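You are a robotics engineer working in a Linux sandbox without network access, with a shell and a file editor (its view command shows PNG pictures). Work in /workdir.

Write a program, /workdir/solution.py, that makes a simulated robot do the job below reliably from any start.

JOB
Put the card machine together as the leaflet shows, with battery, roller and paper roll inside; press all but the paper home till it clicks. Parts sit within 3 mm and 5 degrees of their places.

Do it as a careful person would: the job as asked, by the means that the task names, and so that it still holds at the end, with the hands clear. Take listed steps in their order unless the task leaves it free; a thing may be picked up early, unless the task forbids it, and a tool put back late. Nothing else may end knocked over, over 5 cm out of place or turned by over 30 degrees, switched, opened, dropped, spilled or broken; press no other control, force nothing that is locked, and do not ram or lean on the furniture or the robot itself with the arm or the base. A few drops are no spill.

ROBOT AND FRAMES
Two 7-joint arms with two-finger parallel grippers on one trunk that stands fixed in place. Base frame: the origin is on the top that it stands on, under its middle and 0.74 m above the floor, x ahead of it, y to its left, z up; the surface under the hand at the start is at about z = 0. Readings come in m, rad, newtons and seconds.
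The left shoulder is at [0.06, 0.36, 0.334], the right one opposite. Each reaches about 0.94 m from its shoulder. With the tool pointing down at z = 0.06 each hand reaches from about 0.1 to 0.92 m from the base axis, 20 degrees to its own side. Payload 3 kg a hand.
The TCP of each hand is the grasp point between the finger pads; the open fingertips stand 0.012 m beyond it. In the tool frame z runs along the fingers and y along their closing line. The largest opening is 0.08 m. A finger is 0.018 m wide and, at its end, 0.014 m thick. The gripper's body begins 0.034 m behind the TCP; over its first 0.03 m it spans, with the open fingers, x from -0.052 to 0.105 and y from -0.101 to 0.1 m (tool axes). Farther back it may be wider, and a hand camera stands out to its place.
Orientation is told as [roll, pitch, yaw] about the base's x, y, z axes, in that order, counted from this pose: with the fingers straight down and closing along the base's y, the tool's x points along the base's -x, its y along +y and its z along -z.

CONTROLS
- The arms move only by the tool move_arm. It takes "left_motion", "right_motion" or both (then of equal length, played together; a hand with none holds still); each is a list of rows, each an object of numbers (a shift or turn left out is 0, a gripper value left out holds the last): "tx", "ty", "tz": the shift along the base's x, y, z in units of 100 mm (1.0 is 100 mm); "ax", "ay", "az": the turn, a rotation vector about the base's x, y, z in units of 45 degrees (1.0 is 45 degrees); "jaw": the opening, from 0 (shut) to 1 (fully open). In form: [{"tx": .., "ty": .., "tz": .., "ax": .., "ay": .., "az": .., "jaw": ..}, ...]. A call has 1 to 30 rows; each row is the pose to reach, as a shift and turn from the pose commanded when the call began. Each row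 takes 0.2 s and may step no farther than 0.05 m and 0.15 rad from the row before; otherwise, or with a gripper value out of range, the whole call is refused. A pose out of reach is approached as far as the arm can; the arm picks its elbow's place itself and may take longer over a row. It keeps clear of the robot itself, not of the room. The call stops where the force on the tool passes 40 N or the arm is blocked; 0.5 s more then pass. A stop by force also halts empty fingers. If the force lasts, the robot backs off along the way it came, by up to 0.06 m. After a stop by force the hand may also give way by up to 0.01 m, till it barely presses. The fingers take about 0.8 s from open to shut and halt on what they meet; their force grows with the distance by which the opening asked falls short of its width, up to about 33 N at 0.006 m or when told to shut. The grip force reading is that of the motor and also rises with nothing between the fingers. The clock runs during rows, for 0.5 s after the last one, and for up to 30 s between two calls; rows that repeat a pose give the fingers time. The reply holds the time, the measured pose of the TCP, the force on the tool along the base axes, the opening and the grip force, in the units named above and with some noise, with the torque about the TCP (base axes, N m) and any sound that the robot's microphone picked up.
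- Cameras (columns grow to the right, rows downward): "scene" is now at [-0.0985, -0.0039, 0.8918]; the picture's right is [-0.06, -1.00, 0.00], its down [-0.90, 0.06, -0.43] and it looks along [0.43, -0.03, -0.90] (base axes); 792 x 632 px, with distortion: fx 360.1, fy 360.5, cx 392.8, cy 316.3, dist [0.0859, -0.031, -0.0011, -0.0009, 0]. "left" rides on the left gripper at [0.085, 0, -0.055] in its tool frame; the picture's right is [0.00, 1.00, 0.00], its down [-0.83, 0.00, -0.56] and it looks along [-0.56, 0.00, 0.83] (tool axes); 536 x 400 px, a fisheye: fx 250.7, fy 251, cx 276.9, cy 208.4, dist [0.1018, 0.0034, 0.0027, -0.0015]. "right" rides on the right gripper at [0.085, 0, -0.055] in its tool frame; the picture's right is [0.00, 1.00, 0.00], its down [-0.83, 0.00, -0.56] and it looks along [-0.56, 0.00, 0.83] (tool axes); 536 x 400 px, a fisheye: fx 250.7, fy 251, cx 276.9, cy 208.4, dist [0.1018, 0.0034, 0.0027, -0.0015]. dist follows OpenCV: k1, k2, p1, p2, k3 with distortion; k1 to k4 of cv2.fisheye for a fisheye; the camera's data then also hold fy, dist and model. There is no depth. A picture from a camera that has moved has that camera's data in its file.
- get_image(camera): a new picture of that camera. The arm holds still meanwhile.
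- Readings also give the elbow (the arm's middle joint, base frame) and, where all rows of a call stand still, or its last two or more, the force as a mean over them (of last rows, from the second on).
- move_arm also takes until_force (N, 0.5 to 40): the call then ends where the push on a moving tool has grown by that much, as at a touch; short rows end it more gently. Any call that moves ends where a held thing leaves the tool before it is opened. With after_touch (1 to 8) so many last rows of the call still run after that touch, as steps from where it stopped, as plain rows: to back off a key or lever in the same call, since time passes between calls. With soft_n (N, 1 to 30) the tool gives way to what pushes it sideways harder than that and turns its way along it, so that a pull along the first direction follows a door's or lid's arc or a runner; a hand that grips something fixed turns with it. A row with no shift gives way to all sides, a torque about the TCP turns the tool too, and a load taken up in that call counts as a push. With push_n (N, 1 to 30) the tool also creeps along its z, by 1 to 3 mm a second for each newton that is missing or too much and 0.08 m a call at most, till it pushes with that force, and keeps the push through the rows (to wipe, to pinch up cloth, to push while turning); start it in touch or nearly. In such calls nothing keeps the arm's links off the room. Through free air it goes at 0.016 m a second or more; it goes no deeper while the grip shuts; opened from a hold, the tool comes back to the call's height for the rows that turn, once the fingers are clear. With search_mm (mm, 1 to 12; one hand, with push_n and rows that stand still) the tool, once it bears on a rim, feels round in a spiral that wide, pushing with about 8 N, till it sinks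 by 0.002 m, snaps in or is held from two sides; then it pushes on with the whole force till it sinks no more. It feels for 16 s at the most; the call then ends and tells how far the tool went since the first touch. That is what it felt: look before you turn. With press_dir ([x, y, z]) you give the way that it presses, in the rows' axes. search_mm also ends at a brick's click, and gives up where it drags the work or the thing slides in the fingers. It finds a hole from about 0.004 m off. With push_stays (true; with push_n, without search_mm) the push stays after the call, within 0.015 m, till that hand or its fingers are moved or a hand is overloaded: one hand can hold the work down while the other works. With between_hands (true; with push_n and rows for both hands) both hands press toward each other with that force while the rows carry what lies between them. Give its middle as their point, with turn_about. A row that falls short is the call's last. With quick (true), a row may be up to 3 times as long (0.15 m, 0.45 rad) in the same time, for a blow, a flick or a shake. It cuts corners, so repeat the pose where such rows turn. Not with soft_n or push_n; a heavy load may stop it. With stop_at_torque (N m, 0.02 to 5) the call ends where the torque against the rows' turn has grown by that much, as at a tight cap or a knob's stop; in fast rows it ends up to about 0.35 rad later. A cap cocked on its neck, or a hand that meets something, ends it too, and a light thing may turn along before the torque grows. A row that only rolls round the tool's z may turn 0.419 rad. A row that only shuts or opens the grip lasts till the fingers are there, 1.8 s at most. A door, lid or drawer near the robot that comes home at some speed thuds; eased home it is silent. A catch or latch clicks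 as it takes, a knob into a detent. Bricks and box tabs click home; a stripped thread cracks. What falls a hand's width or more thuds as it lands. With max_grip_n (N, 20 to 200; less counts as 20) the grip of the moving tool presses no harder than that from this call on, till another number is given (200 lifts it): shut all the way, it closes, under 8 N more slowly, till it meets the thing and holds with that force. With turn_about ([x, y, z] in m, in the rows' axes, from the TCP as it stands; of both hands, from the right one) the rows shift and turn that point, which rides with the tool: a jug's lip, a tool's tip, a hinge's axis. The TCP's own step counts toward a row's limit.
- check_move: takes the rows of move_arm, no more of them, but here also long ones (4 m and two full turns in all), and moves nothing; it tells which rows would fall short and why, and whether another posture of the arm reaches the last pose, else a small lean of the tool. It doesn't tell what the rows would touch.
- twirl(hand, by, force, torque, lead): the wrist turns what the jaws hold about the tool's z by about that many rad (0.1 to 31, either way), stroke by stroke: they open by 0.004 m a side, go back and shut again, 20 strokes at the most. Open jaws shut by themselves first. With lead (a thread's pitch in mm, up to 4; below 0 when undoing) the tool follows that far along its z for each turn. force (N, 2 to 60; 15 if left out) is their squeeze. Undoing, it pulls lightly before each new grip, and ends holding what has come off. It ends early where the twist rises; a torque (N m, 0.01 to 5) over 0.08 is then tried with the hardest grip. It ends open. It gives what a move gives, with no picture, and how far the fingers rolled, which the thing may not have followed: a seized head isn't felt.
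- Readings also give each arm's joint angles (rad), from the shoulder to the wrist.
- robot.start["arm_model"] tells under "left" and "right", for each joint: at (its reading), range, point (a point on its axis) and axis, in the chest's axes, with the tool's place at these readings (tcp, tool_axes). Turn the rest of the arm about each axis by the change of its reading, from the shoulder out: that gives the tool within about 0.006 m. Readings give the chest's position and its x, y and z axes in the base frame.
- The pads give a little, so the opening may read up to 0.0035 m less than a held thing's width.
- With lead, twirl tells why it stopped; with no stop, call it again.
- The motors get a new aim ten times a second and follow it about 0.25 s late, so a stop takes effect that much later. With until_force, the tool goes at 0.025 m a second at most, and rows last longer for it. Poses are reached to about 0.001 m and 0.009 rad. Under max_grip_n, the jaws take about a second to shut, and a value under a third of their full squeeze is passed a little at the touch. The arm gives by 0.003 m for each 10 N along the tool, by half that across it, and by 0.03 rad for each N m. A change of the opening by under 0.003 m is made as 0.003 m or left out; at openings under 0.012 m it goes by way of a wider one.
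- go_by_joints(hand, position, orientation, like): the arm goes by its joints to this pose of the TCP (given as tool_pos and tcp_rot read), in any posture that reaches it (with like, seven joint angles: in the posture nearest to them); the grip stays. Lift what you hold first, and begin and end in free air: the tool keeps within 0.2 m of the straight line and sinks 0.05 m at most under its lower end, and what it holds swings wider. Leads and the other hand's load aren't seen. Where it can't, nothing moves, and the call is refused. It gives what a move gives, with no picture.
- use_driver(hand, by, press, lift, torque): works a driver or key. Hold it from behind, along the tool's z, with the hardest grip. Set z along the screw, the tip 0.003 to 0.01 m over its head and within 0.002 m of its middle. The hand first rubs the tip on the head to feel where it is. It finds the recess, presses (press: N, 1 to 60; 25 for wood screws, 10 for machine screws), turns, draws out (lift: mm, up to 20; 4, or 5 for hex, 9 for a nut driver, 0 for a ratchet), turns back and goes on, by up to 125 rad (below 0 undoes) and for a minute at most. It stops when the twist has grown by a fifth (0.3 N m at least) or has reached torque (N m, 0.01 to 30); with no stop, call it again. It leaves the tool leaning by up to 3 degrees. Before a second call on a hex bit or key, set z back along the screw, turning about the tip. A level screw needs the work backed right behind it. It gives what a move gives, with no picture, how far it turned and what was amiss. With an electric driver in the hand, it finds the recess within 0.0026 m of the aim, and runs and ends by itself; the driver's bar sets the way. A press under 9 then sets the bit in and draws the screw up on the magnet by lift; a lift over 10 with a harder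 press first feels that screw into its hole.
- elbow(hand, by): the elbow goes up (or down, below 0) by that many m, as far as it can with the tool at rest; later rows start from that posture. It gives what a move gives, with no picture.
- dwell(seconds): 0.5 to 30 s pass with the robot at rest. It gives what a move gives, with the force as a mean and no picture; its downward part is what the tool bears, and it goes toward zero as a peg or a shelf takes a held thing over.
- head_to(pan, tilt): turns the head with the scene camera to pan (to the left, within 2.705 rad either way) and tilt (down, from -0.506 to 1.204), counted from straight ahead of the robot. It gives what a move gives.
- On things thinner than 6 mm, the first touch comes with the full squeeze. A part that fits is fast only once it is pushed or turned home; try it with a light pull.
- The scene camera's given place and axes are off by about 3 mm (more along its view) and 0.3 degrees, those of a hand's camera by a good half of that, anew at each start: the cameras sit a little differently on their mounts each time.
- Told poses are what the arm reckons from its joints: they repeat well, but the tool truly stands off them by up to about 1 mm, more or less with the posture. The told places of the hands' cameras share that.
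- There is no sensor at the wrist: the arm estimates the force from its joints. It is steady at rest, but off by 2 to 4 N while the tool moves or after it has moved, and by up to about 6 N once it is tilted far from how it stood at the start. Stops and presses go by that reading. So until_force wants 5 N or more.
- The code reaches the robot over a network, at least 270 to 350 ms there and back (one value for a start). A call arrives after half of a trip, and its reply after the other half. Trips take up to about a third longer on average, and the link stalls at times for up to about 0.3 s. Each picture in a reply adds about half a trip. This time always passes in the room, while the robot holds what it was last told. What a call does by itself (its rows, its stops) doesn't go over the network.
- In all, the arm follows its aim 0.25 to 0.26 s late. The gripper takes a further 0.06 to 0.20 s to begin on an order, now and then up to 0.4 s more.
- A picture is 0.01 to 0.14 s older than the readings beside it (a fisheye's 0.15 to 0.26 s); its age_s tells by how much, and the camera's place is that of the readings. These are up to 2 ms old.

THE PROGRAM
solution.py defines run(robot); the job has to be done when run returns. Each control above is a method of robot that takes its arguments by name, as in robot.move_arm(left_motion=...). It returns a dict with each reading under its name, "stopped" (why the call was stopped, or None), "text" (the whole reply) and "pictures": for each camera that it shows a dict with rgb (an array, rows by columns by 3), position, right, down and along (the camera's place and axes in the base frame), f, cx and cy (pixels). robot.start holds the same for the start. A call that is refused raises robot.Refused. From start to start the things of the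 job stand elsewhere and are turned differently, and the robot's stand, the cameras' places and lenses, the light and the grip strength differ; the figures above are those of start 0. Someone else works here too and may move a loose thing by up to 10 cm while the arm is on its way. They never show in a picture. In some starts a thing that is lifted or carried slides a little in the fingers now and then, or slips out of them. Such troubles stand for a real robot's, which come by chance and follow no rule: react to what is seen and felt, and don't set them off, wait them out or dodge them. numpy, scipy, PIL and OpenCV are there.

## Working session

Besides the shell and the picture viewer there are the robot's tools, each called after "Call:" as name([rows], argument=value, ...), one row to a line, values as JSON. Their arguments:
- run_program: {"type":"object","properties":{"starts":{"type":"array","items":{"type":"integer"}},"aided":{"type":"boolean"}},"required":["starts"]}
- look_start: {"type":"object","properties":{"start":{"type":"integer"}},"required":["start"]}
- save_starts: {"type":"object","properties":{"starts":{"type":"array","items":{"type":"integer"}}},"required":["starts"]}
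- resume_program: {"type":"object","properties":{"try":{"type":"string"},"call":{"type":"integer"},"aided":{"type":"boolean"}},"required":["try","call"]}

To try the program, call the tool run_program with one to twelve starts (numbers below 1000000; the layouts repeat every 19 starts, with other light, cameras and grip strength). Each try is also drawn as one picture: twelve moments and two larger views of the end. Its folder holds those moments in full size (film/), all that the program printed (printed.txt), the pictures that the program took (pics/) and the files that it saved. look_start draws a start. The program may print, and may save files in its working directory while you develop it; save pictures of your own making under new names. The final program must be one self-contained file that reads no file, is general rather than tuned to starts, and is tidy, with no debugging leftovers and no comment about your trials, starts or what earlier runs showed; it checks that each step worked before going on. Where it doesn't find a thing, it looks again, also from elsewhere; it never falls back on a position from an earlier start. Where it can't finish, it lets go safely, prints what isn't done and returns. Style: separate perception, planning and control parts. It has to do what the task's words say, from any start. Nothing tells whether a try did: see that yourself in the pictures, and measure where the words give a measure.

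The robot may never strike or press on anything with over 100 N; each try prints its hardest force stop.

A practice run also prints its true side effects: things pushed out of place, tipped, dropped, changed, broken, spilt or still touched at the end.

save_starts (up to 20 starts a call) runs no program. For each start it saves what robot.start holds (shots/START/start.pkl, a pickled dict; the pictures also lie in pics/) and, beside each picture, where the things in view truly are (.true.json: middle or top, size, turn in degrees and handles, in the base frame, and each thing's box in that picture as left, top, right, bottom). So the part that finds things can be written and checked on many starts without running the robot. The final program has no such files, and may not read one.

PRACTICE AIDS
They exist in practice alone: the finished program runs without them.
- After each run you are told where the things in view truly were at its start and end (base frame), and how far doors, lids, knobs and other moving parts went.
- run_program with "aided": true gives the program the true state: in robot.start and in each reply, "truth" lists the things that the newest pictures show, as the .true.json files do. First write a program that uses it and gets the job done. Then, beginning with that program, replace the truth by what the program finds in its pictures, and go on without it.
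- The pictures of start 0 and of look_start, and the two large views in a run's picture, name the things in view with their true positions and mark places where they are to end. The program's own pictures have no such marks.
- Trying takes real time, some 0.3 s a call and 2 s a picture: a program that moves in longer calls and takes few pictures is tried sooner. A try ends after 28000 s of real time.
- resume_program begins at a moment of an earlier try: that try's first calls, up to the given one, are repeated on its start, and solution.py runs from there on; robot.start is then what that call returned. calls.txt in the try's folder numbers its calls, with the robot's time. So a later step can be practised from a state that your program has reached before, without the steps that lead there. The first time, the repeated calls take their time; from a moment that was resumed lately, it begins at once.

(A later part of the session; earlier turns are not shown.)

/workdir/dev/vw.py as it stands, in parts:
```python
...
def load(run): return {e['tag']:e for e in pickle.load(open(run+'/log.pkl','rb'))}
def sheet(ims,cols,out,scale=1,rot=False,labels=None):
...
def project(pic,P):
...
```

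View /workdir/v/a.png

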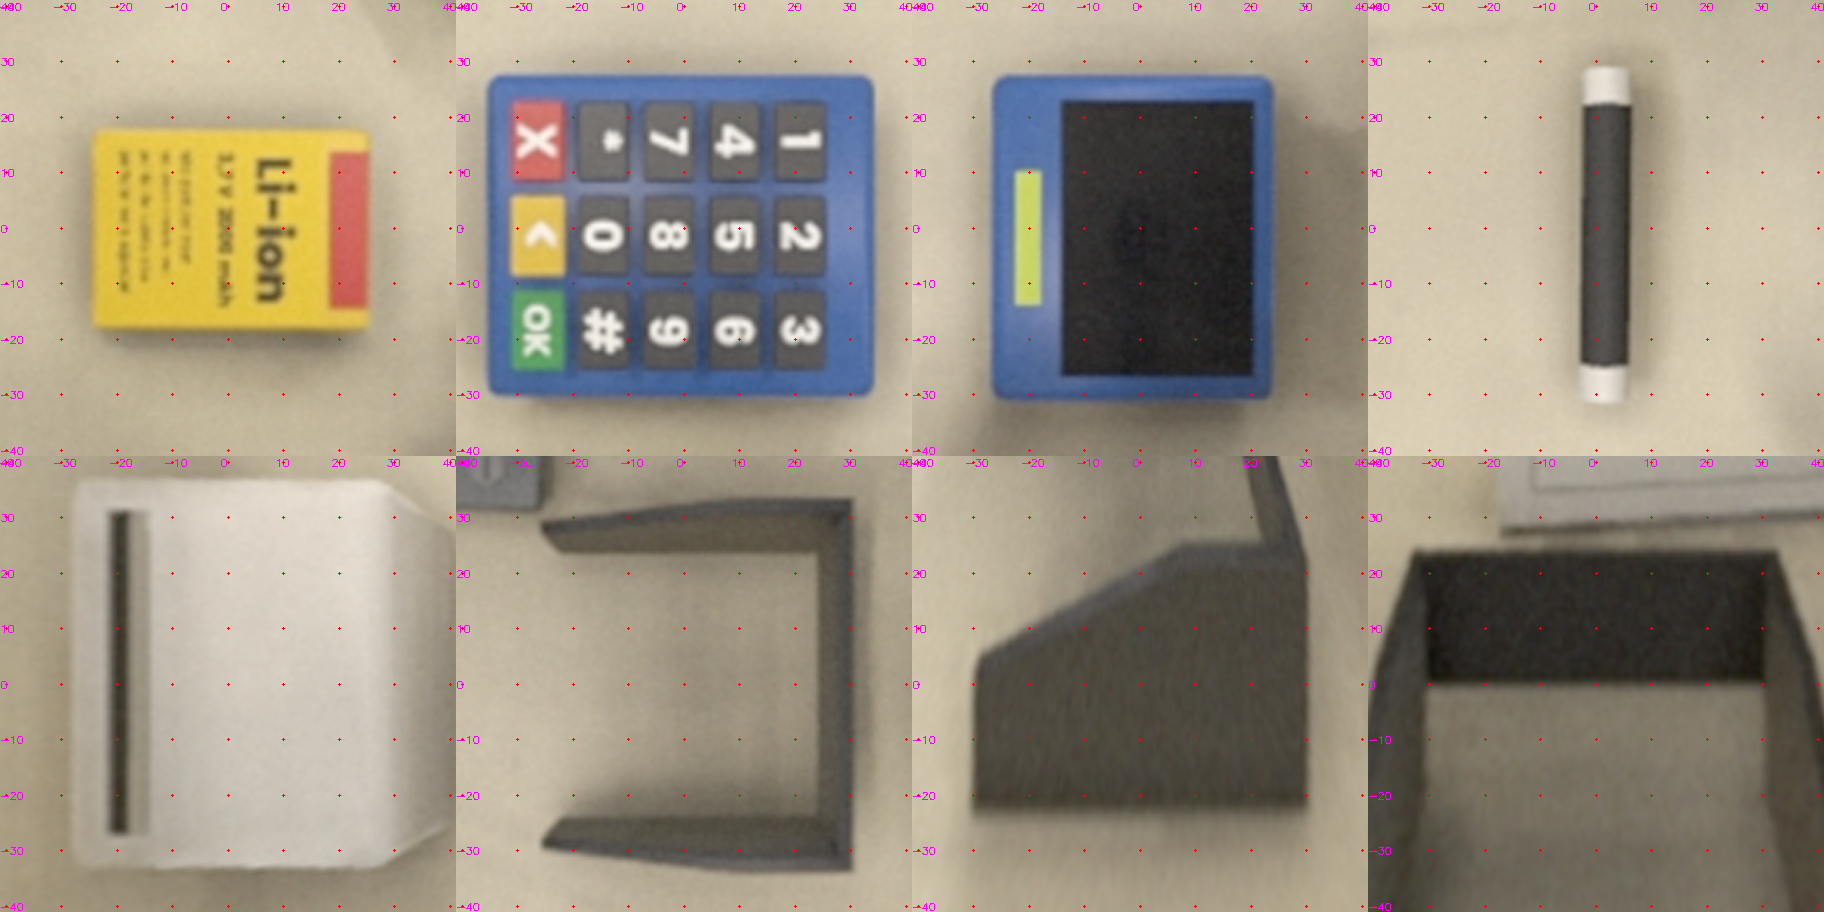

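View /workdir/v/b.png

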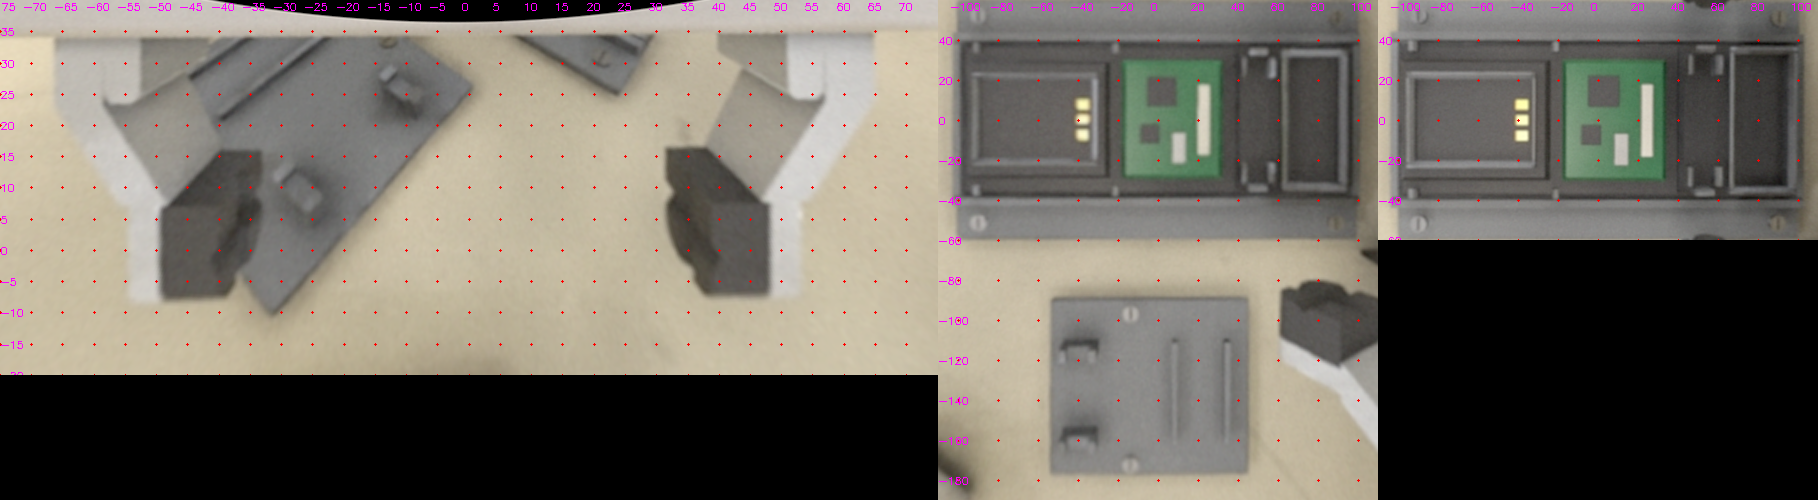

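```bash
cd /workdir; mkdir -p src; cat > src/a_shapes.py <<'EOF'
"""Assemble the card machine as its leaflet shows.

The file has five parts: the shapes of the things, perception (fitting those
shapes to pictures), planning (grasps and paths), control (driving one arm)
and the job itself.  Lengths are in metres, except in the tables of shapes,
which are in millimetres.  A pose is a 4 x 4 matrix.
"""
import itertools
from dataclasses import dataclass, field
from functools import cached_property

import cv2
import numpy as np
from scipy.spatial import ConvexHull
from scipy.spatial.transform import Rotation

MM = 0.001
X, Y, Z = np.eye(3)


# ============================================================================
# Shapes
# ============================================================================

def make_pose(position=(0, 0, 0), turn=(0, 0, 0)):
    """Pose from a position and a rotation vector or matrix."""
    pose = np.eye(4)
    turn = np.array(turn, float)
    pose[:3, :3] = turn if turn.ndim == 2 else Rotation.from_rotvec(turn).as_matrix()
    pose[:3, 3] = position
    return pose


def inverse(pose):
    return make_pose(-pose[:3, :3].T @ pose[:3, 3], pose[:3, :3].T)


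def transform(pose, points):
    return np.asarray(points) @ pose[:3, :3].T + pose[:3, 3]


def shifted(pose, shift):
    return make_pose(pose[:3, 3] + shift, pose[:3, :3])


def distance(pose, other):
    return np.linalg.norm(pose[:3, 3] - other[:3, 3])


def unit(vectors):
    return vectors / np.maximum(np.linalg.norm(vectors, axis=-1, keepdims=True), 1e-12)


def wrap(angle):
    return (angle + np.pi) % (2 * np.pi) - np.pi


TABLE, WHITE, BLACK, GREY, BLUE, YELLOW, RED, GREEN, LIME, STEEL = range(10)


class Solid:
    """A convex piece of one colour, given by its corners in millimetres."""

    def __init__(self, corners, colour, traced=True):
        self.corners = np.array(corners, float) * MM
        self.colour = colour
        self.traced = traced          # whether its outline is used for fitting

    @cached_property
    def planes(self):
        return np.unique(ConvexHull(self.corners).equations.round(7), axis=0)

    def gap(self, points):
        """Lower bound of the distance of each point; below zero inside."""
        return (points @ self.planes[:, :3].T + self.planes[:, 3]).max(axis=-1)

    def hit(self, origin, rays):
        """Distance along each unit ray to the solid, infinite for a miss."""
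        depth = np.full(len(rays), np.inf)
        sight = unit(self.corners - origin)
        axis = unit(sight.mean(axis=0))
        cone = (sight @ axis).min()
        near = np.flatnonzero(rays @ axis >= (cone if cone > 0 else -1))
        slope = rays[near] @ self.planes[:, :3].T + 1e-12
        reach = -(self.planes[:, :3] @ origin + self.planes[:, 3]) / slope
        enter = np.where(slope < 0, reach, 0).max(axis=1)
        leave = np.where(slope > 0, reach, np.inf).min(axis=1)
        depth[near] = np.where(enter < leave, enter, np.inf)
        return depth


def box(xs, ys, zs, colour, traced=True):
    return Solid(list(itertools.product(xs, ys, zs)), colour, traced)


def shell(size, radius, colour):
    """A centred box whose upper and upright edges are rounded."""
    a, b, c = np.array(size) / 2 - radius
    quarter = np.linspace(0, np.pi / 2, 4)
    levels = [(radius, -c - radius)] + [(radius * np.cos(e), c + radius * np.sin(e)) for e in quarter]
    return Solid([(i * (a + r * np.cos(t)), j * (b + r * np.sin(t)), z)
                  for r, z in levels for t in quarter for i in (-1, 1) for j in (-1, 1)], colour)


def rod(radius, ys, colour):
    """A cylinder along y."""
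    around = np.linspace(0, 2 * np.pi, 32, endpoint=False)
    return Solid([(radius * np.cos(t), y, radius * np.sin(t)) for t in around for y in ys], colour)


def post(x, y, radius, zs, colour):
    """A rough upright cylinder."""
    around = np.linspace(0, 2 * np.pi, 12, endpoint=False)
    return Solid([(x + radius * np.cos(t), y + radius * np.sin(t), z) for t in around for z in zs],
                 colour, traced=False)


def prism(profile, ys, colour, traced=True):
    """A profile in x and z, drawn out along y."""
    return Solid([(x, y, z) for x, z in profile for y in ys], colour, traced)


@dataclass(frozen=True, eq=False)
class Part:
    """A loose part.  Its frame is at its middle and parallel to the machine's when seated."""
    name: str
    size: np.ndarray
    shape: list
    seat: np.ndarray        # its middle in the machine's frame
    pinch: np.ndarray       # where the TCP belongs, in the part's frame
    entry: float            # height over the seat from which it can touch the machine
    round: bool = False     # a cylinder along y
    clicks: bool = True
    let_go: float = 0.0     # height over the seat at which the fingers must leave it


def mm(*values):
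    return np.array(values, float) * MM


def keys():
    front_row = {-1: GREEN, 0: YELLOW, 1: RED}
    return [box(-25.8 + 11.8 * row + np.array([-4.7, 4.7]), 17.1 * column + np.array([-7.1, 7.1]),
                (10.9, 11.8), front_row[column] if row == 0 else BLACK)
            for row in range(5) for column in (-1, 0, 1)]


SHIELD_SIDE = [(-30, -22), (30, -22), (30, 22), (8, 22), (-30, 2)]

BATTERY = Part("battery", mm(50, 36, 12),
               [shell((50, 36, 12), 1.0, YELLOW), box((17.7, 24.3), (-14, 14), (5.9, 6.2), RED)],
               seat=mm(-56, 0, 26), pinch=mm(0, 0, 10.3), entry=0.003)
KEYPAD = Part("keypad", mm(72, 60, 22), [shell((72, 60, 22), 2.5, BLUE)] + keys(),
              seat=mm(-56, 0, 27), pinch=mm(0, 0, 7), entry=0.016)
SCREEN = Part("screen", mm(52, 60, 20),
              [shell((52, 60, 20), 2.5, BLUE), box((-13, 22), (-25, 25), (9.9, 10.4), BLACK),
               box((-21.3, -16.7), (-12, 12), (9.9, 10.3), LIME)],
              seat=mm(7, 0, 26), pinch=mm(0, 0, 6), entry=0.022)
ROLLER = Part("roller", mm(9, 58, 9),
              [rod(4.5, (-23, 23), BLACK), rod(4.3, (-29, -23), WHITE), rod(4.3, (23, 29), WHITE)],
              seat=mm(45, 0, 24.5), pinch=mm(1, 0, 10), entry=0.007, round=True, let_go=0.005)
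PAPER = Part("paper roll", mm(30, 57, 30), [rod(15, (-28.5, 28.5), WHITE), rod(6, (-28.7, 28.7), BLACK)],
             seat=mm(72, 0, 35), pinch=mm(0, 0, 5), entry=0.009, round=True, clicks=False)
COVER = Part("printer cover", mm(58, 71, 40),
             [shell((58, 71, 40), 3, WHITE), box((-21.6, -18.4), (-29, 29), (19.9, 20.3), BLACK)],
             seat=mm(63, 0, 36), pinch=mm(0, 0, 10), entry=0.034)
SHIELD = Part("privacy shield", mm(60, 67, 44),
              [prism(SHIELD_SIDE, (-33.5, -30.5), BLACK), prism(SHIELD_SIDE, (30.5, 33.5), BLACK),
               box((27, 30), (-30.5, 30.5), (0.3, 22), BLACK)],
              seat=mm(-52, 0, 38), pinch=mm(6, 0, 8), entry=0.023)
PARTS = [BATTERY, KEYPAD, SCREEN, ROLLER, PAPER, COVER, SHIELD]      # in the leaflet's order

# The body in its nest: origin on the table under its middle, x toward the printer.
MACHINE = [
    box((-99.5, 99.5), (-60, 60), (0, 6), GREY),
    box((-97.5, 97.5), (-40.5, 40.5), (6, 12), GREY, traced=False),
    box((-93, 93), (-36, 36), (12, 16), BLACK, traced=False),
    box((-89, -23), (-27, 27), (16, 20), BLACK, traced=False),
    box((37, 89), (-32.5, 32.5), (16, 26), BLACK, traced=False),
    box((-16, 30), (-27, 27), (16, 20), GREEN, traced=False),
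    box((-5, 9), (6, 20), (20, 21), BLACK),
    box((-7.5, 1.5), (-11.5, -2.5), (20, 21), BLACK),
    box((19.5, 24.5), (-16, 16), (20, 21), WHITE),
] + [box((-37.5, -32.5), (y - 2.2, y + 2.2), (20, 20.3), YELLOW) for y in (-7, 0, 7)]

# The fixed rest beside the nest, with room for the saddles on it.
REST = [box((-50, 50), (-45, 45), (0, 3), GREY), box((-46, -26), (-27, 27), (3, 14), GREY, traced=False),
        box((11, 42), (-26, 26), (3, 7), GREY, traced=False)]

# The leaflet leans back: origin under the middle of its lower edge, x away from the reader.
LEAFLET = [prism([(0, 0), (135, 265), (139, 263), (4, 0)], (-210, 210), WHITE)]
LEAFLET_ROOM = [prism([(-3, 0), (132, 268), (145, 268), (196, 0)], (-212, 212), WHITE)]

# The camera mast and the feet of the arms, in the base frame.
STAND = [post(0, 0, 52, (0, 90), BLACK), box((-60, 78), (-26, 26), (85, 112), BLACK, traced=False),
         prism([(-45, 110), (25, 110), (-60, 760), (-100, 760)], (-15, 15), BLACK, traced=False)]
for side in (-360, 360):
    STAND += [post(60, side, 78, (0, 340), WHITE),
              box((-95, 70), (side - 100, side + 100), (0, 60), WHITE, traced=False)]

# One finger with its pad's face at y = 0, and the gripper's body, in the tool frame.
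FINGER = [box((-9, 9), (0, 9.5), (-7, 10), BLACK), box((-9, 9), (9.5, 14.5), (-7, 10), STEEL),
          Solid([(x, y, z) for x in (-10, 10)
                 for y, z in ((8, -7), (14.5, -7), (27, -22), (27, -36), (11, -36))], STEEL, traced=False)]
PALM = [box((-24, 24), (-102, 102), (-100, -36), STEEL, traced=False)]


def gripper(tool, gap):
    """The gripper as a list of (shape, pose)."""
    return [(FINGER, tool @ make_pose(gap / 2 * Y)), (FINGER, tool @ make_pose(-gap / 2 * Y, np.pi * Z)),
            (PALM, tool)]


def tool_pose(stance):
    """Pose of the tool from a stance: x, y, z, roll, pitch, yaw."""
    return make_pose(stance[:3], Rotation.from_euler("xyz", stance[3:]).as_matrix() * [-1, 1, -1])


def stance_of(tool, near_yaw):
    """The stance of a tool pose, its yaw counted on from near_yaw."""
    roll, pitch, yaw = Rotation.from_matrix(tool[:3, :3] * [-1, 1, -1]).as_euler("xyz")
    return np.array([*tool[:3, 3], roll, pitch, near_yaw + wrap(yaw - near_yaw)])


EOF
cat > dev/common.py <<'EOF'
import sys,pickle,json,glob,cv2,numpy as np
sys.path.insert(0,'/workdir/dev')
import vw
def load_src(files=None):
    import types
    m=types.ModuleType('sol'); sys.modules['sol']=m
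    src=''.join(open(f).read() for f in sorted(glob.glob('/workdir/src/[a-e]_*.py')))
    open('/tmp/sol_cat.py','w').write(src)
    exec(compile(src,'/tmp/sol_cat.py','exec'),m.__dict__); return m
S=load_src()
NAMES={'card machine battery':S.BATTERY,'card machine keypad':S.KEYPAD,'card machine screen':S.SCREEN,'printer roller':S.ROLLER,'thermal paper roll':S.PAPER,'printer cover':S.COVER,'privacy shield':S.SHIELD}
def tpose(t):
    a=np.radians(t['yaw']+90); p=S.make_pose(t['centre'],a*S.Z)
    if t['name']=='leaflet': p=p@S.make_pose([-.0965,0,-t['centre'][2]])
    if t['name']=='card machine body': p[2,3]=0
    return p
def tshape(t): return {'leaflet':S.LEAFLET,'card machine body':S.MACHINE}.get(t['name']) or NAMES[t['name']].shape
def start(s):
    return pickle.load(open(f'/workdir/shots/{s}/start.pkl','rb')),json.load(open(f'/workdir/shots/{s}/pics/000_scene.true.json'))['things']
def wire(img,proj,things,k=1,col=(255,0,255)):
    for shape,pose in things:
        for s in shape:
            c=S.transform(pose,s.corners)
            if len(c)<20: c=np.concatenate([(c[:,None]*a+c[None]*(1-a)).reshape(-1,3) for a in (0,.17,.33,.5)])
            uv=proj(c); h=cv2.convexHull(((uv+.5)*k*16-8).astype(np.int32))
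            cv2.polylines(img,[h],True,col,1,cv2.LINE_AA,4)
    return img
EOF
python3 -c "
import sys; sys.path.insert(0,'dev')
from common import *
I=[]
for s in (0,8):
    st,T=start(s); p=st['pictures']['scene']
    th=[(tshape(t),tpose(t)) for t in T]+[(S.STAND,np.eye(4))]+[(S.REST,tpose(t)@S.make_pose([-.004,-.133,0])) for t in T if 'body' in t['name']]
    im=wire(cv2.resize(p['rgb'],None,fx=2,fy=2,interpolation=cv2.INTER_CUBIC),lambda P:vw.project(p,P),th,2)
    I.append(im[220:1060,340:1220])
vw.sheet(I,2,'v/a.png')
"
```

```text
(no output)
```

View /workdir/v/a.png

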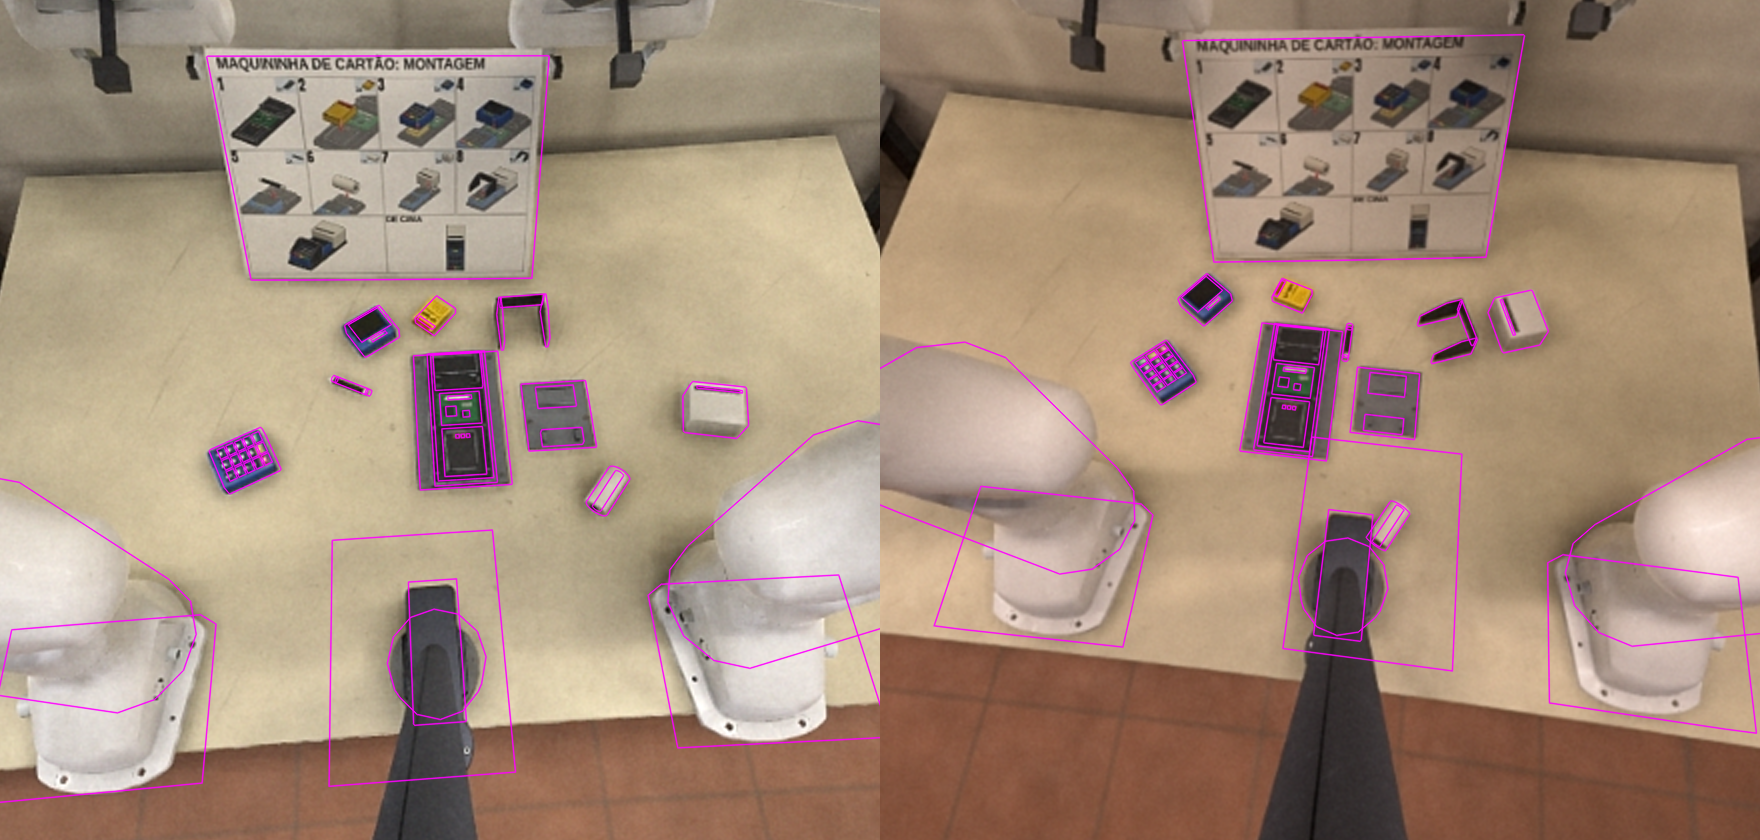

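```bash
cd /workdir; python3 - <<'EOF'
import re
s=open('src/a_shapes.py').read()
s=s.replace("prism([(-45, 110), (25, 110), (-60, 760), (-100, 760)], (-15, 15), BLACK, traced=False)]","prism([(-60, 110), (25, 110), (-15, 400), (-70, 400)], (-15, 15), BLACK, traced=False)]")
s=s.replace("[(0, 0), (135, 265), (139, 263), (4, 0)]","[(0, 0), (145, 265), (149, 263), (4, 0)]").replace("[(-3, 0), (132, 268), (145, 268), (196, 0)]","[(-3, 0), (140, 268), (155, 268), (196, 0)]")
open('src/a_shapes.py','w').write(s)
EOF
cat > src/b_view.py <<'EOF'
# ============================================================================
# Perception
# ============================================================================

class View:
    """One picture with its camera; a scene is a list of (shape, pose)."""

    def __init__(self, picture, correction=np.eye(4)):
        self.rgb = picture["rgb"].astype(np.float32)
        self.height, self.width = self.rgb.shape[:2]
        self.focal = np.array([picture["f"], picture.get("fy", picture["f"])])
        self.centre = np.array([picture["cx"], picture["cy"]])
        self.dist = np.array(picture.get("dist", np.zeros(5)), float)
        self.fisheye = picture.get("model") == "fisheye"
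        axes = Rotation.from_matrix(np.array([picture[k] for k in ("right", "down", "along")]).T)
        self.pose = correction @ make_pose(picture["position"], axes.as_matrix())
        self.eye = self.pose[:3, 3]

    def project(self, points):
        x, y, z = np.moveaxis((points - self.eye) @ self.pose[:3, :3], -1, 0)
        k = self.dist
        if self.fisheye:
            r = np.hypot(x, y) + 1e-12
            t = np.arctan2(r, z)
            scale = t * np.polyval([k[3], k[2], k[1], k[0], 1], np.minimum(t * t, 2.5)) / r
            u, v = x * scale, y * scale
        else:
            x, y = x / np.maximum(z, 1e-3), y / np.maximum(z, 1e-3)
            rr = np.minimum(x * x + y * y, 2.5)
            scale = np.polyval([k[4], k[1], k[0], 1], rr)
            u = x * scale + 2 * k[2] * x * y + k[3] * (rr + 2 * x * x)
            v = y * scale + k[2] * (rr + 2 * y * y) + 2 * k[3] * x * y
        return np.stack([u, v], axis=-1) * self.focal + self.centre

    def rays(self, pixels):
        plane = ((np.reshape(pixels, (-1, 2)) - self.centre) / self.focal).astype(float)
        if self.fisheye:
            angles = np.linspace(0, 1.55, 600)
            radii = angles * np.polyval([*self.dist[3::-1], 1], angles ** 2)
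            t = np.interp(np.linalg.norm(plane, axis=1), radii, angles)[:, None]
            local = np.hstack([unit(plane) * np.sin(t), np.cos(t)])
        else:
            straight = cv2.undistortPoints(plane[:, None], np.eye(3), self.dist)[:, 0]
            local = unit(np.column_stack([straight, np.ones(len(straight))]))
        return local @ self.pose[:3, :3].T

    def on_plane(self, pixels, point, normal=Z):
        """Where the rays of these pixels meet a plane."""
        rays = self.rays(pixels)
        return self.eye + rays * (((point - self.eye) @ normal) / (rays @ normal + 1e-12))[:, None]

    def shows(self, pixels, margin=3):
        """Whether pixels lie in the picture, and off a fisheye's dark corners."""
        inside = ((pixels >= margin) & (pixels < np.array([self.width, self.height]) - margin)).all(axis=-1)
        if self.fisheye:
            inside &= np.linalg.norm((pixels - self.centre) / self.focal, axis=-1) < 1.12
        return inside

    def cast(self, pixels, scene):
        """For each pixel the depth and colour of the nearest solid, and its thing's index (-1: none)."""
        rays = self.rays(pixels)
        depth = np.full(len(rays), np.inf)
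        colour = np.full(len(rays), TABLE)
        owner = np.full(len(rays), -1)
        for index, (shape, pose) in enumerate(scene):
            origin, local = transform(inverse(pose), self.eye), rays @ pose[:3, :3]
            for solid in shape:
                reach = solid.hit(origin, local)
                nearer = reach < depth
                depth[nearer], colour[nearer], owner[nearer] = reach[nearer], solid.colour, index
        return depth, colour, owner

    def grid(self, step):
        return np.stack(np.meshgrid(np.arange(0, self.width, step), np.arange(0, self.height, step)), axis=-1)

    def on_bench(self, pixels):
        """Whether these pixels look at the part of the table where things can lie."""
        x, y, _ = self.on_plane(pixels, np.zeros(3)).T
        inside = (self.rays(pixels)[:, 2] < 0) & (x > -0.04) & (x < 0.70) & (np.abs(y) < 0.64)
        return inside.reshape(pixels.shape[:-1]) & self.shows(pixels, 0)

    @cached_property
    def balanced(self):
        """The picture in units of the table's colour, which evens out light and camera."""
        pixels = self.grid(4)
        seen = cv2.blur(self.rgb, (3, 3))[::4, ::4]
        red, green, blue = np.moveaxis(seen, -1, 0)
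        beige = (green > 70) & (red > 0.93 * green) & (red < 1.35 * green)
        beige &= (blue > 0.55 * green) & (blue < 0.95 * green)
        if (beige & self.on_bench(pixels)).sum() > 200:
            beige &= self.on_bench(pixels)
        if not beige.any():
            return self.rgb / 170
        table = seen[beige]
        warmth = table[:, 2] / table[:, 1]
        table = table[warmth <= np.percentile(warmth, 25) + 0.04]
        table = table[table[:, 1] >= np.median(table[:, 1])]
        return self.rgb / np.median(table, axis=0).astype(np.float32)

    @cached_property
    def tones(self):
        """Lightness, redness and blueness of each pixel."""
        red, green, blue = np.moveaxis(cv2.GaussianBlur(self.balanced, (0, 0), 0.7), -1, 0)
        total = red + green + blue + 0.3
        return np.stack([np.log(total / 3.3), (red - green) / total, (blue - (red + green) / 2) / total], -1)
EOF
cat > dev/colstat.py <<'EOF'
from common import *
import collections
def labels(v,th,er):
    g=v.grid(1); d,c,o=v.cast(g.reshape(-1,2),th); c=c.reshape(g.shape[:2]); o=o.reshape(c.shape)
    c[(o<0)&~v.on_bench(g)]=-1
    return c,o
D=collections.defaultdict(list)
def add(v,T,extra,er,kind):
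    th=[(tshape(t),tpose(t)) for t in T]+[(S.REST,tpose(t)@S.make_pose([-.004,-.133,0])) for t in T if 'body' in t['name']]
    nm=[t['name'].split()[-1] for t in T]+['rest']*(len(th)-len(T))+['x']*(len(extra)+1)+['table']
    c,o=labels(v,th+[(S.STAND,np.eye(4))]+extra,er)
    for oo in np.unique(o):
        for cc in np.unique(c[o==oo]):
            if cc<0 or nm[oo]=='x': continue
            m=cv2.erode(((c==cc)&(o==oo)).astype(np.uint8),np.ones((er,er),np.uint8))>0
            if m.sum()>3:
                t=v.tones[m]; D[kind,int(cc),nm[oo]].append(t[np.random.randint(len(t),size=min(200,len(t)))])
if __name__=='__main__':
  for s in range(19):
    st,T=start(s); add(S.View(st['pictures']['scene']),T,[],3,'scene')
  m=np.load('dev/m0r.npy')
  for run in ('002','003','004','005'):
    for k,e in vw.load(f'runs/{run}_start0').items():
        if e['cam']=='scene' or any(w in k for w in('leaf','push','hand','under','mast')): continue
        h=e['cam'];st=e['state']; tool=S.tool_pose(np.r_[st[h+'_tool_pos'],st[h+'_tcp_rot']])
        add(S.View(vw.adj(e,m*(h=='right'))),list(e['truth'].values()),S.gripper(tool,st[h+'_finger_gap']),7,'hand')
  N='TABLE WHITE BLACK GREY BLUE YELLOW RED GREEN LIME STEEL'.split()
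  np.set_printoptions(precision=3,suppress=True)
  for k in sorted(D,key=lambda k:(k[1],k[2],k[0])):
    t=np.concatenate(D[k]); print(N[k[1]].ljust(6),k[2].ljust(8),k[0].ljust(5),len(t),*[np.percentile(t[:,i],[5,50,95]).round(2 if i==0 else 3) for i in range(3)])
EOF
python3 dev/colstat.py
```

```text
Traceback (most recent call last):
  File "/workdir/dev/colstat.py", line 26, in <module>
    add(S.View(vw.adj(e,m*(h=='right'))),list(e['truth'].values()),S.gripper(tool,st[h+'_finger_gap']),7,'hand')
    ~~~^^^^^^^^^^^^^^^^^^^^^^^^^^^^^^^^^^^^^^^^^^^^^^^^^^^^^^^^^^^^^^^^^^^^^^^^^^^^^^^^^^^^^^^^^^^^^^^^^^^^^^^^^
  File "/workdir/dev/colstat.py", line 9, in add
    th=[(tshape(t),tpose(t)) for t in T]+[(S.REST,tpose(t)@S.make_pose([-.004,-.133,0])) for t in T if 'body' in t['name']]
         ~~~~~~^^^
  File "/workdir/dev/common.py", line 17, in tshape
    def tshape(t): return {'leaflet':S.LEAFLET,'card machine body':S.MACHINE}.get(t['name']) or NAMES[t['name']].shape
                                                                                                ~~~~~^^^^^^^^^^^
KeyError: 'wall charger pack'
```

```bash
cd /workdir; sed -i "s/^def add(v,T,extra,er,kind):/def add(v,T,extra,er,kind):\n    T=[t for t in T if t['name'] in NAMES or t['name'] in('leaflet','card machine body')]/" dev/colstat.py; python3 dev/colstat.py; python3 -c "
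import sys; sys.path.insert(0,'dev')
from common import *
for r in ('003','005'):
  for k,t in list(vw.load(f'runs/{r}_start0').values())[-1]['truth'].items():
    if k not in NAMES: print(k,t['centre'],t['size'])
" | sort -u
```

```text
TABLE  table    hand  20800 [-0.34 -0.06  0.08] [-0.004 -0.     0.005] [-0.013 -0.001  0.009]
TABLE  table    scene 3800 [-0.5  -0.06  0.07] [-0.005  0.     0.005] [-0.013 -0.002  0.014]
WHITE  body     hand  2832 [-0.85 -0.05  0.15] [-0.129 -0.012 -0.007] [-0.003  0.029  0.04 ]
WHITE  cover    hand  5721 [-2.22 -0.13  0.19] [-0.014 -0.008  0.005] [-0.015  0.028  0.047]
WHITE  cover    scene 3800 [-0.44 -0.02  0.14] [-0.013 -0.009  0.001] [0.004 0.036 0.047]
WHITE  leaflet  hand  13154 [-1.02 -0.1   0.06] [-0.011 -0.005  0.004] [-0.006  0.03   0.046]
WHITE  leaflet  scene 3800 [-0.98 -0.13  0.04] [-0.024 -0.007  0.001] [0.016 0.036 0.061]
WHITE  roll     hand  9732 [-0.73 -0.15  0.15] [-0.013 -0.006  0.005] [-0.016  0.027  0.048]
WHITE  roll     scene 3220 [-0.29  0.07  0.22] [-0.014 -0.01  -0.002] [0.011 0.041 0.051]
WHITE  roller   hand  3383 [-1.01 -0.37  0.12] [-0.015 -0.008  0.003] [-0.003  0.031  0.054]
BLACK  body     hand  15655 [-1.68 -1.17 -0.63] [-0.019 -0.009  0.003] [0.002 0.04  0.062]
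BLACK  body     scene 2800 [-1.22 -1.04 -0.76] [-0.052 -0.011 -0.002] [0.017 0.044 0.058]
BLACK  keypad   hand  5122 [-1.29 -0.73  0.09] [-0.021 -0.015 -0.008] [0.04  0.058 0.078]
BLACK  keypad   scene 642 [-0.84 -0.59 -0.16] [-0.064 -0.035 -0.018] [0.083 0.129 0.223]
BLACK  roll     hand  792 [-2.36 -2.01 -1.1 ] [-0.014  0.003  0.018] [-0.035  0.001  0.047]
BLACK  roller   hand  8052 [-1.73 -1.27 -0.8 ] [-0.013 -0.005  0.009] [-0.015  0.031  0.048]
BLACK  roller   scene 150 [-1.11 -0.8  -0.26] [-0.004  0.003  0.017] [-0.034 -0.011  0.005]
BLACK  screen   hand  11085 [-1.82 -1.25 -0.51] [-0.035 -0.008  0.007] [-0.028  0.031  0.135]
BLACK  screen   scene 2556 [-1.74 -1.42 -0.81] [-0.061 -0.014  0.006] [-0.019  0.048  0.205]
BLACK  shield   hand  13334 [-1.72 -1.38 -0.97] [-0.009  0.002  0.013] [-0.024  0.003  0.034]
BLACK  shield   scene 2556 [-1.52 -1.11 -0.4 ] [-0.003  0.005  0.019] [-0.037 -0.01   0.009]
GREY   body     hand  17977 [-1.08 -0.64 -0.35] [-0.023 -0.018 -0.008] [0.032 0.06  0.071]
GREY   body     scene 2800 [-0.77 -0.53 -0.38] [-0.022 -0.017 -0.006] [0.02  0.058 0.067]
GREY   rest     hand  15913 [-1.05 -0.48 -0.25] [-0.023 -0.019 -0.006] [0.019 0.061 0.069]
GREY   rest     scene 2800 [-0.62 -0.47 -0.38] [-0.023 -0.019 -0.009] [0.03  0.062 0.068]
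BLUE   keypad   hand  8557 [-1.12 -0.78 -0.44] [-0.096 -0.073 -0.041] [0.163 0.24  0.306]
BLUE   keypad   scene 2038 [-0.89 -0.59 -0.32] [-0.079 -0.059 -0.009] [0.041 0.212 0.263]
BLUE   screen   hand  13629 [-1.55 -0.84 -0.43] [-0.096 -0.073 -0.033] [0.123 0.244 0.304]
BLUE   screen   scene 1251 [-0.93 -0.61 -0.28] [-0.084 -0.061 -0.009] [0.033 0.202 0.271]
YELLOW battery  hand  7478 [-0.97 -0.51 -0.22] [0.042 0.056 0.07 ] [-0.342 -0.294 -0.204]
YELLOW battery  scene 2579 [-0.57 -0.31 -0.19] [0.033 0.049 0.067] [-0.331 -0.274 -0.167]
YELLOW body     hand  229 [-1.34 -0.83  0.17] [-0.024  0.073  0.087] [-0.26  -0.228 -0.022]
YELLOW keypad   hand  3257 [-0.53 -0.37  0.08] [-0.005  0.053  0.066] [-0.312 -0.246  0.019]
YELLOW keypad   scene 32 [-0.61 -0.35 -0.07] [-0.016  0.028  0.085] [-0.057 -0.018  0.062]
RED    battery  hand  2668 [-0.94 -0.71 -0.45] [0.088 0.339 0.388] [-0.294 -0.19  -0.124]
RED    keypad   hand  3302 [-0.83 -0.61  0.12] [0.    0.243 0.345] [-0.169 -0.095  0.05 ]
RED    keypad   scene 30 [-0.73 -0.35 -0.12] [0.032 0.076 0.109] [0.022 0.046 0.125]
GREEN  body     hand  8021 [-1.28 -0.77 -0.26] [-0.223 -0.16  -0.027] [-0.015  0.009  0.05 ]
GREEN  body     scene 1590 [-1.16 -0.82 -0.43] [-0.201 -0.159 -0.064] [-0.007  0.006  0.027]
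GREEN  keypad   hand  3219 [-0.86 -0.46  0.07] [-0.251 -0.123 -0.034] [-0.038  0.011  0.056]
GREEN  keypad   scene 37 [-0.63 -0.42 -0.1 ] [-0.104 -0.087 -0.045] [0.008 0.064 0.122]
LIME   screen   hand  3501 [-0.71 -0.33 -0.13] [-0.08  -0.07  -0.059] [-0.286 -0.216  0.102]
card machine body [0.321, -0.05, 0.017] [0.072, 0.186, 0.021]
leaflet [0.654, 0.031, 0.133] [0.42, 0.193, 0.265]
leaflet [0.669, 0.029, 0.133] [0.42, 0.193, 0.265]
wall charger pack [0.398, 0.965, 0.053] [0.068, 0.05, 0.105]
```

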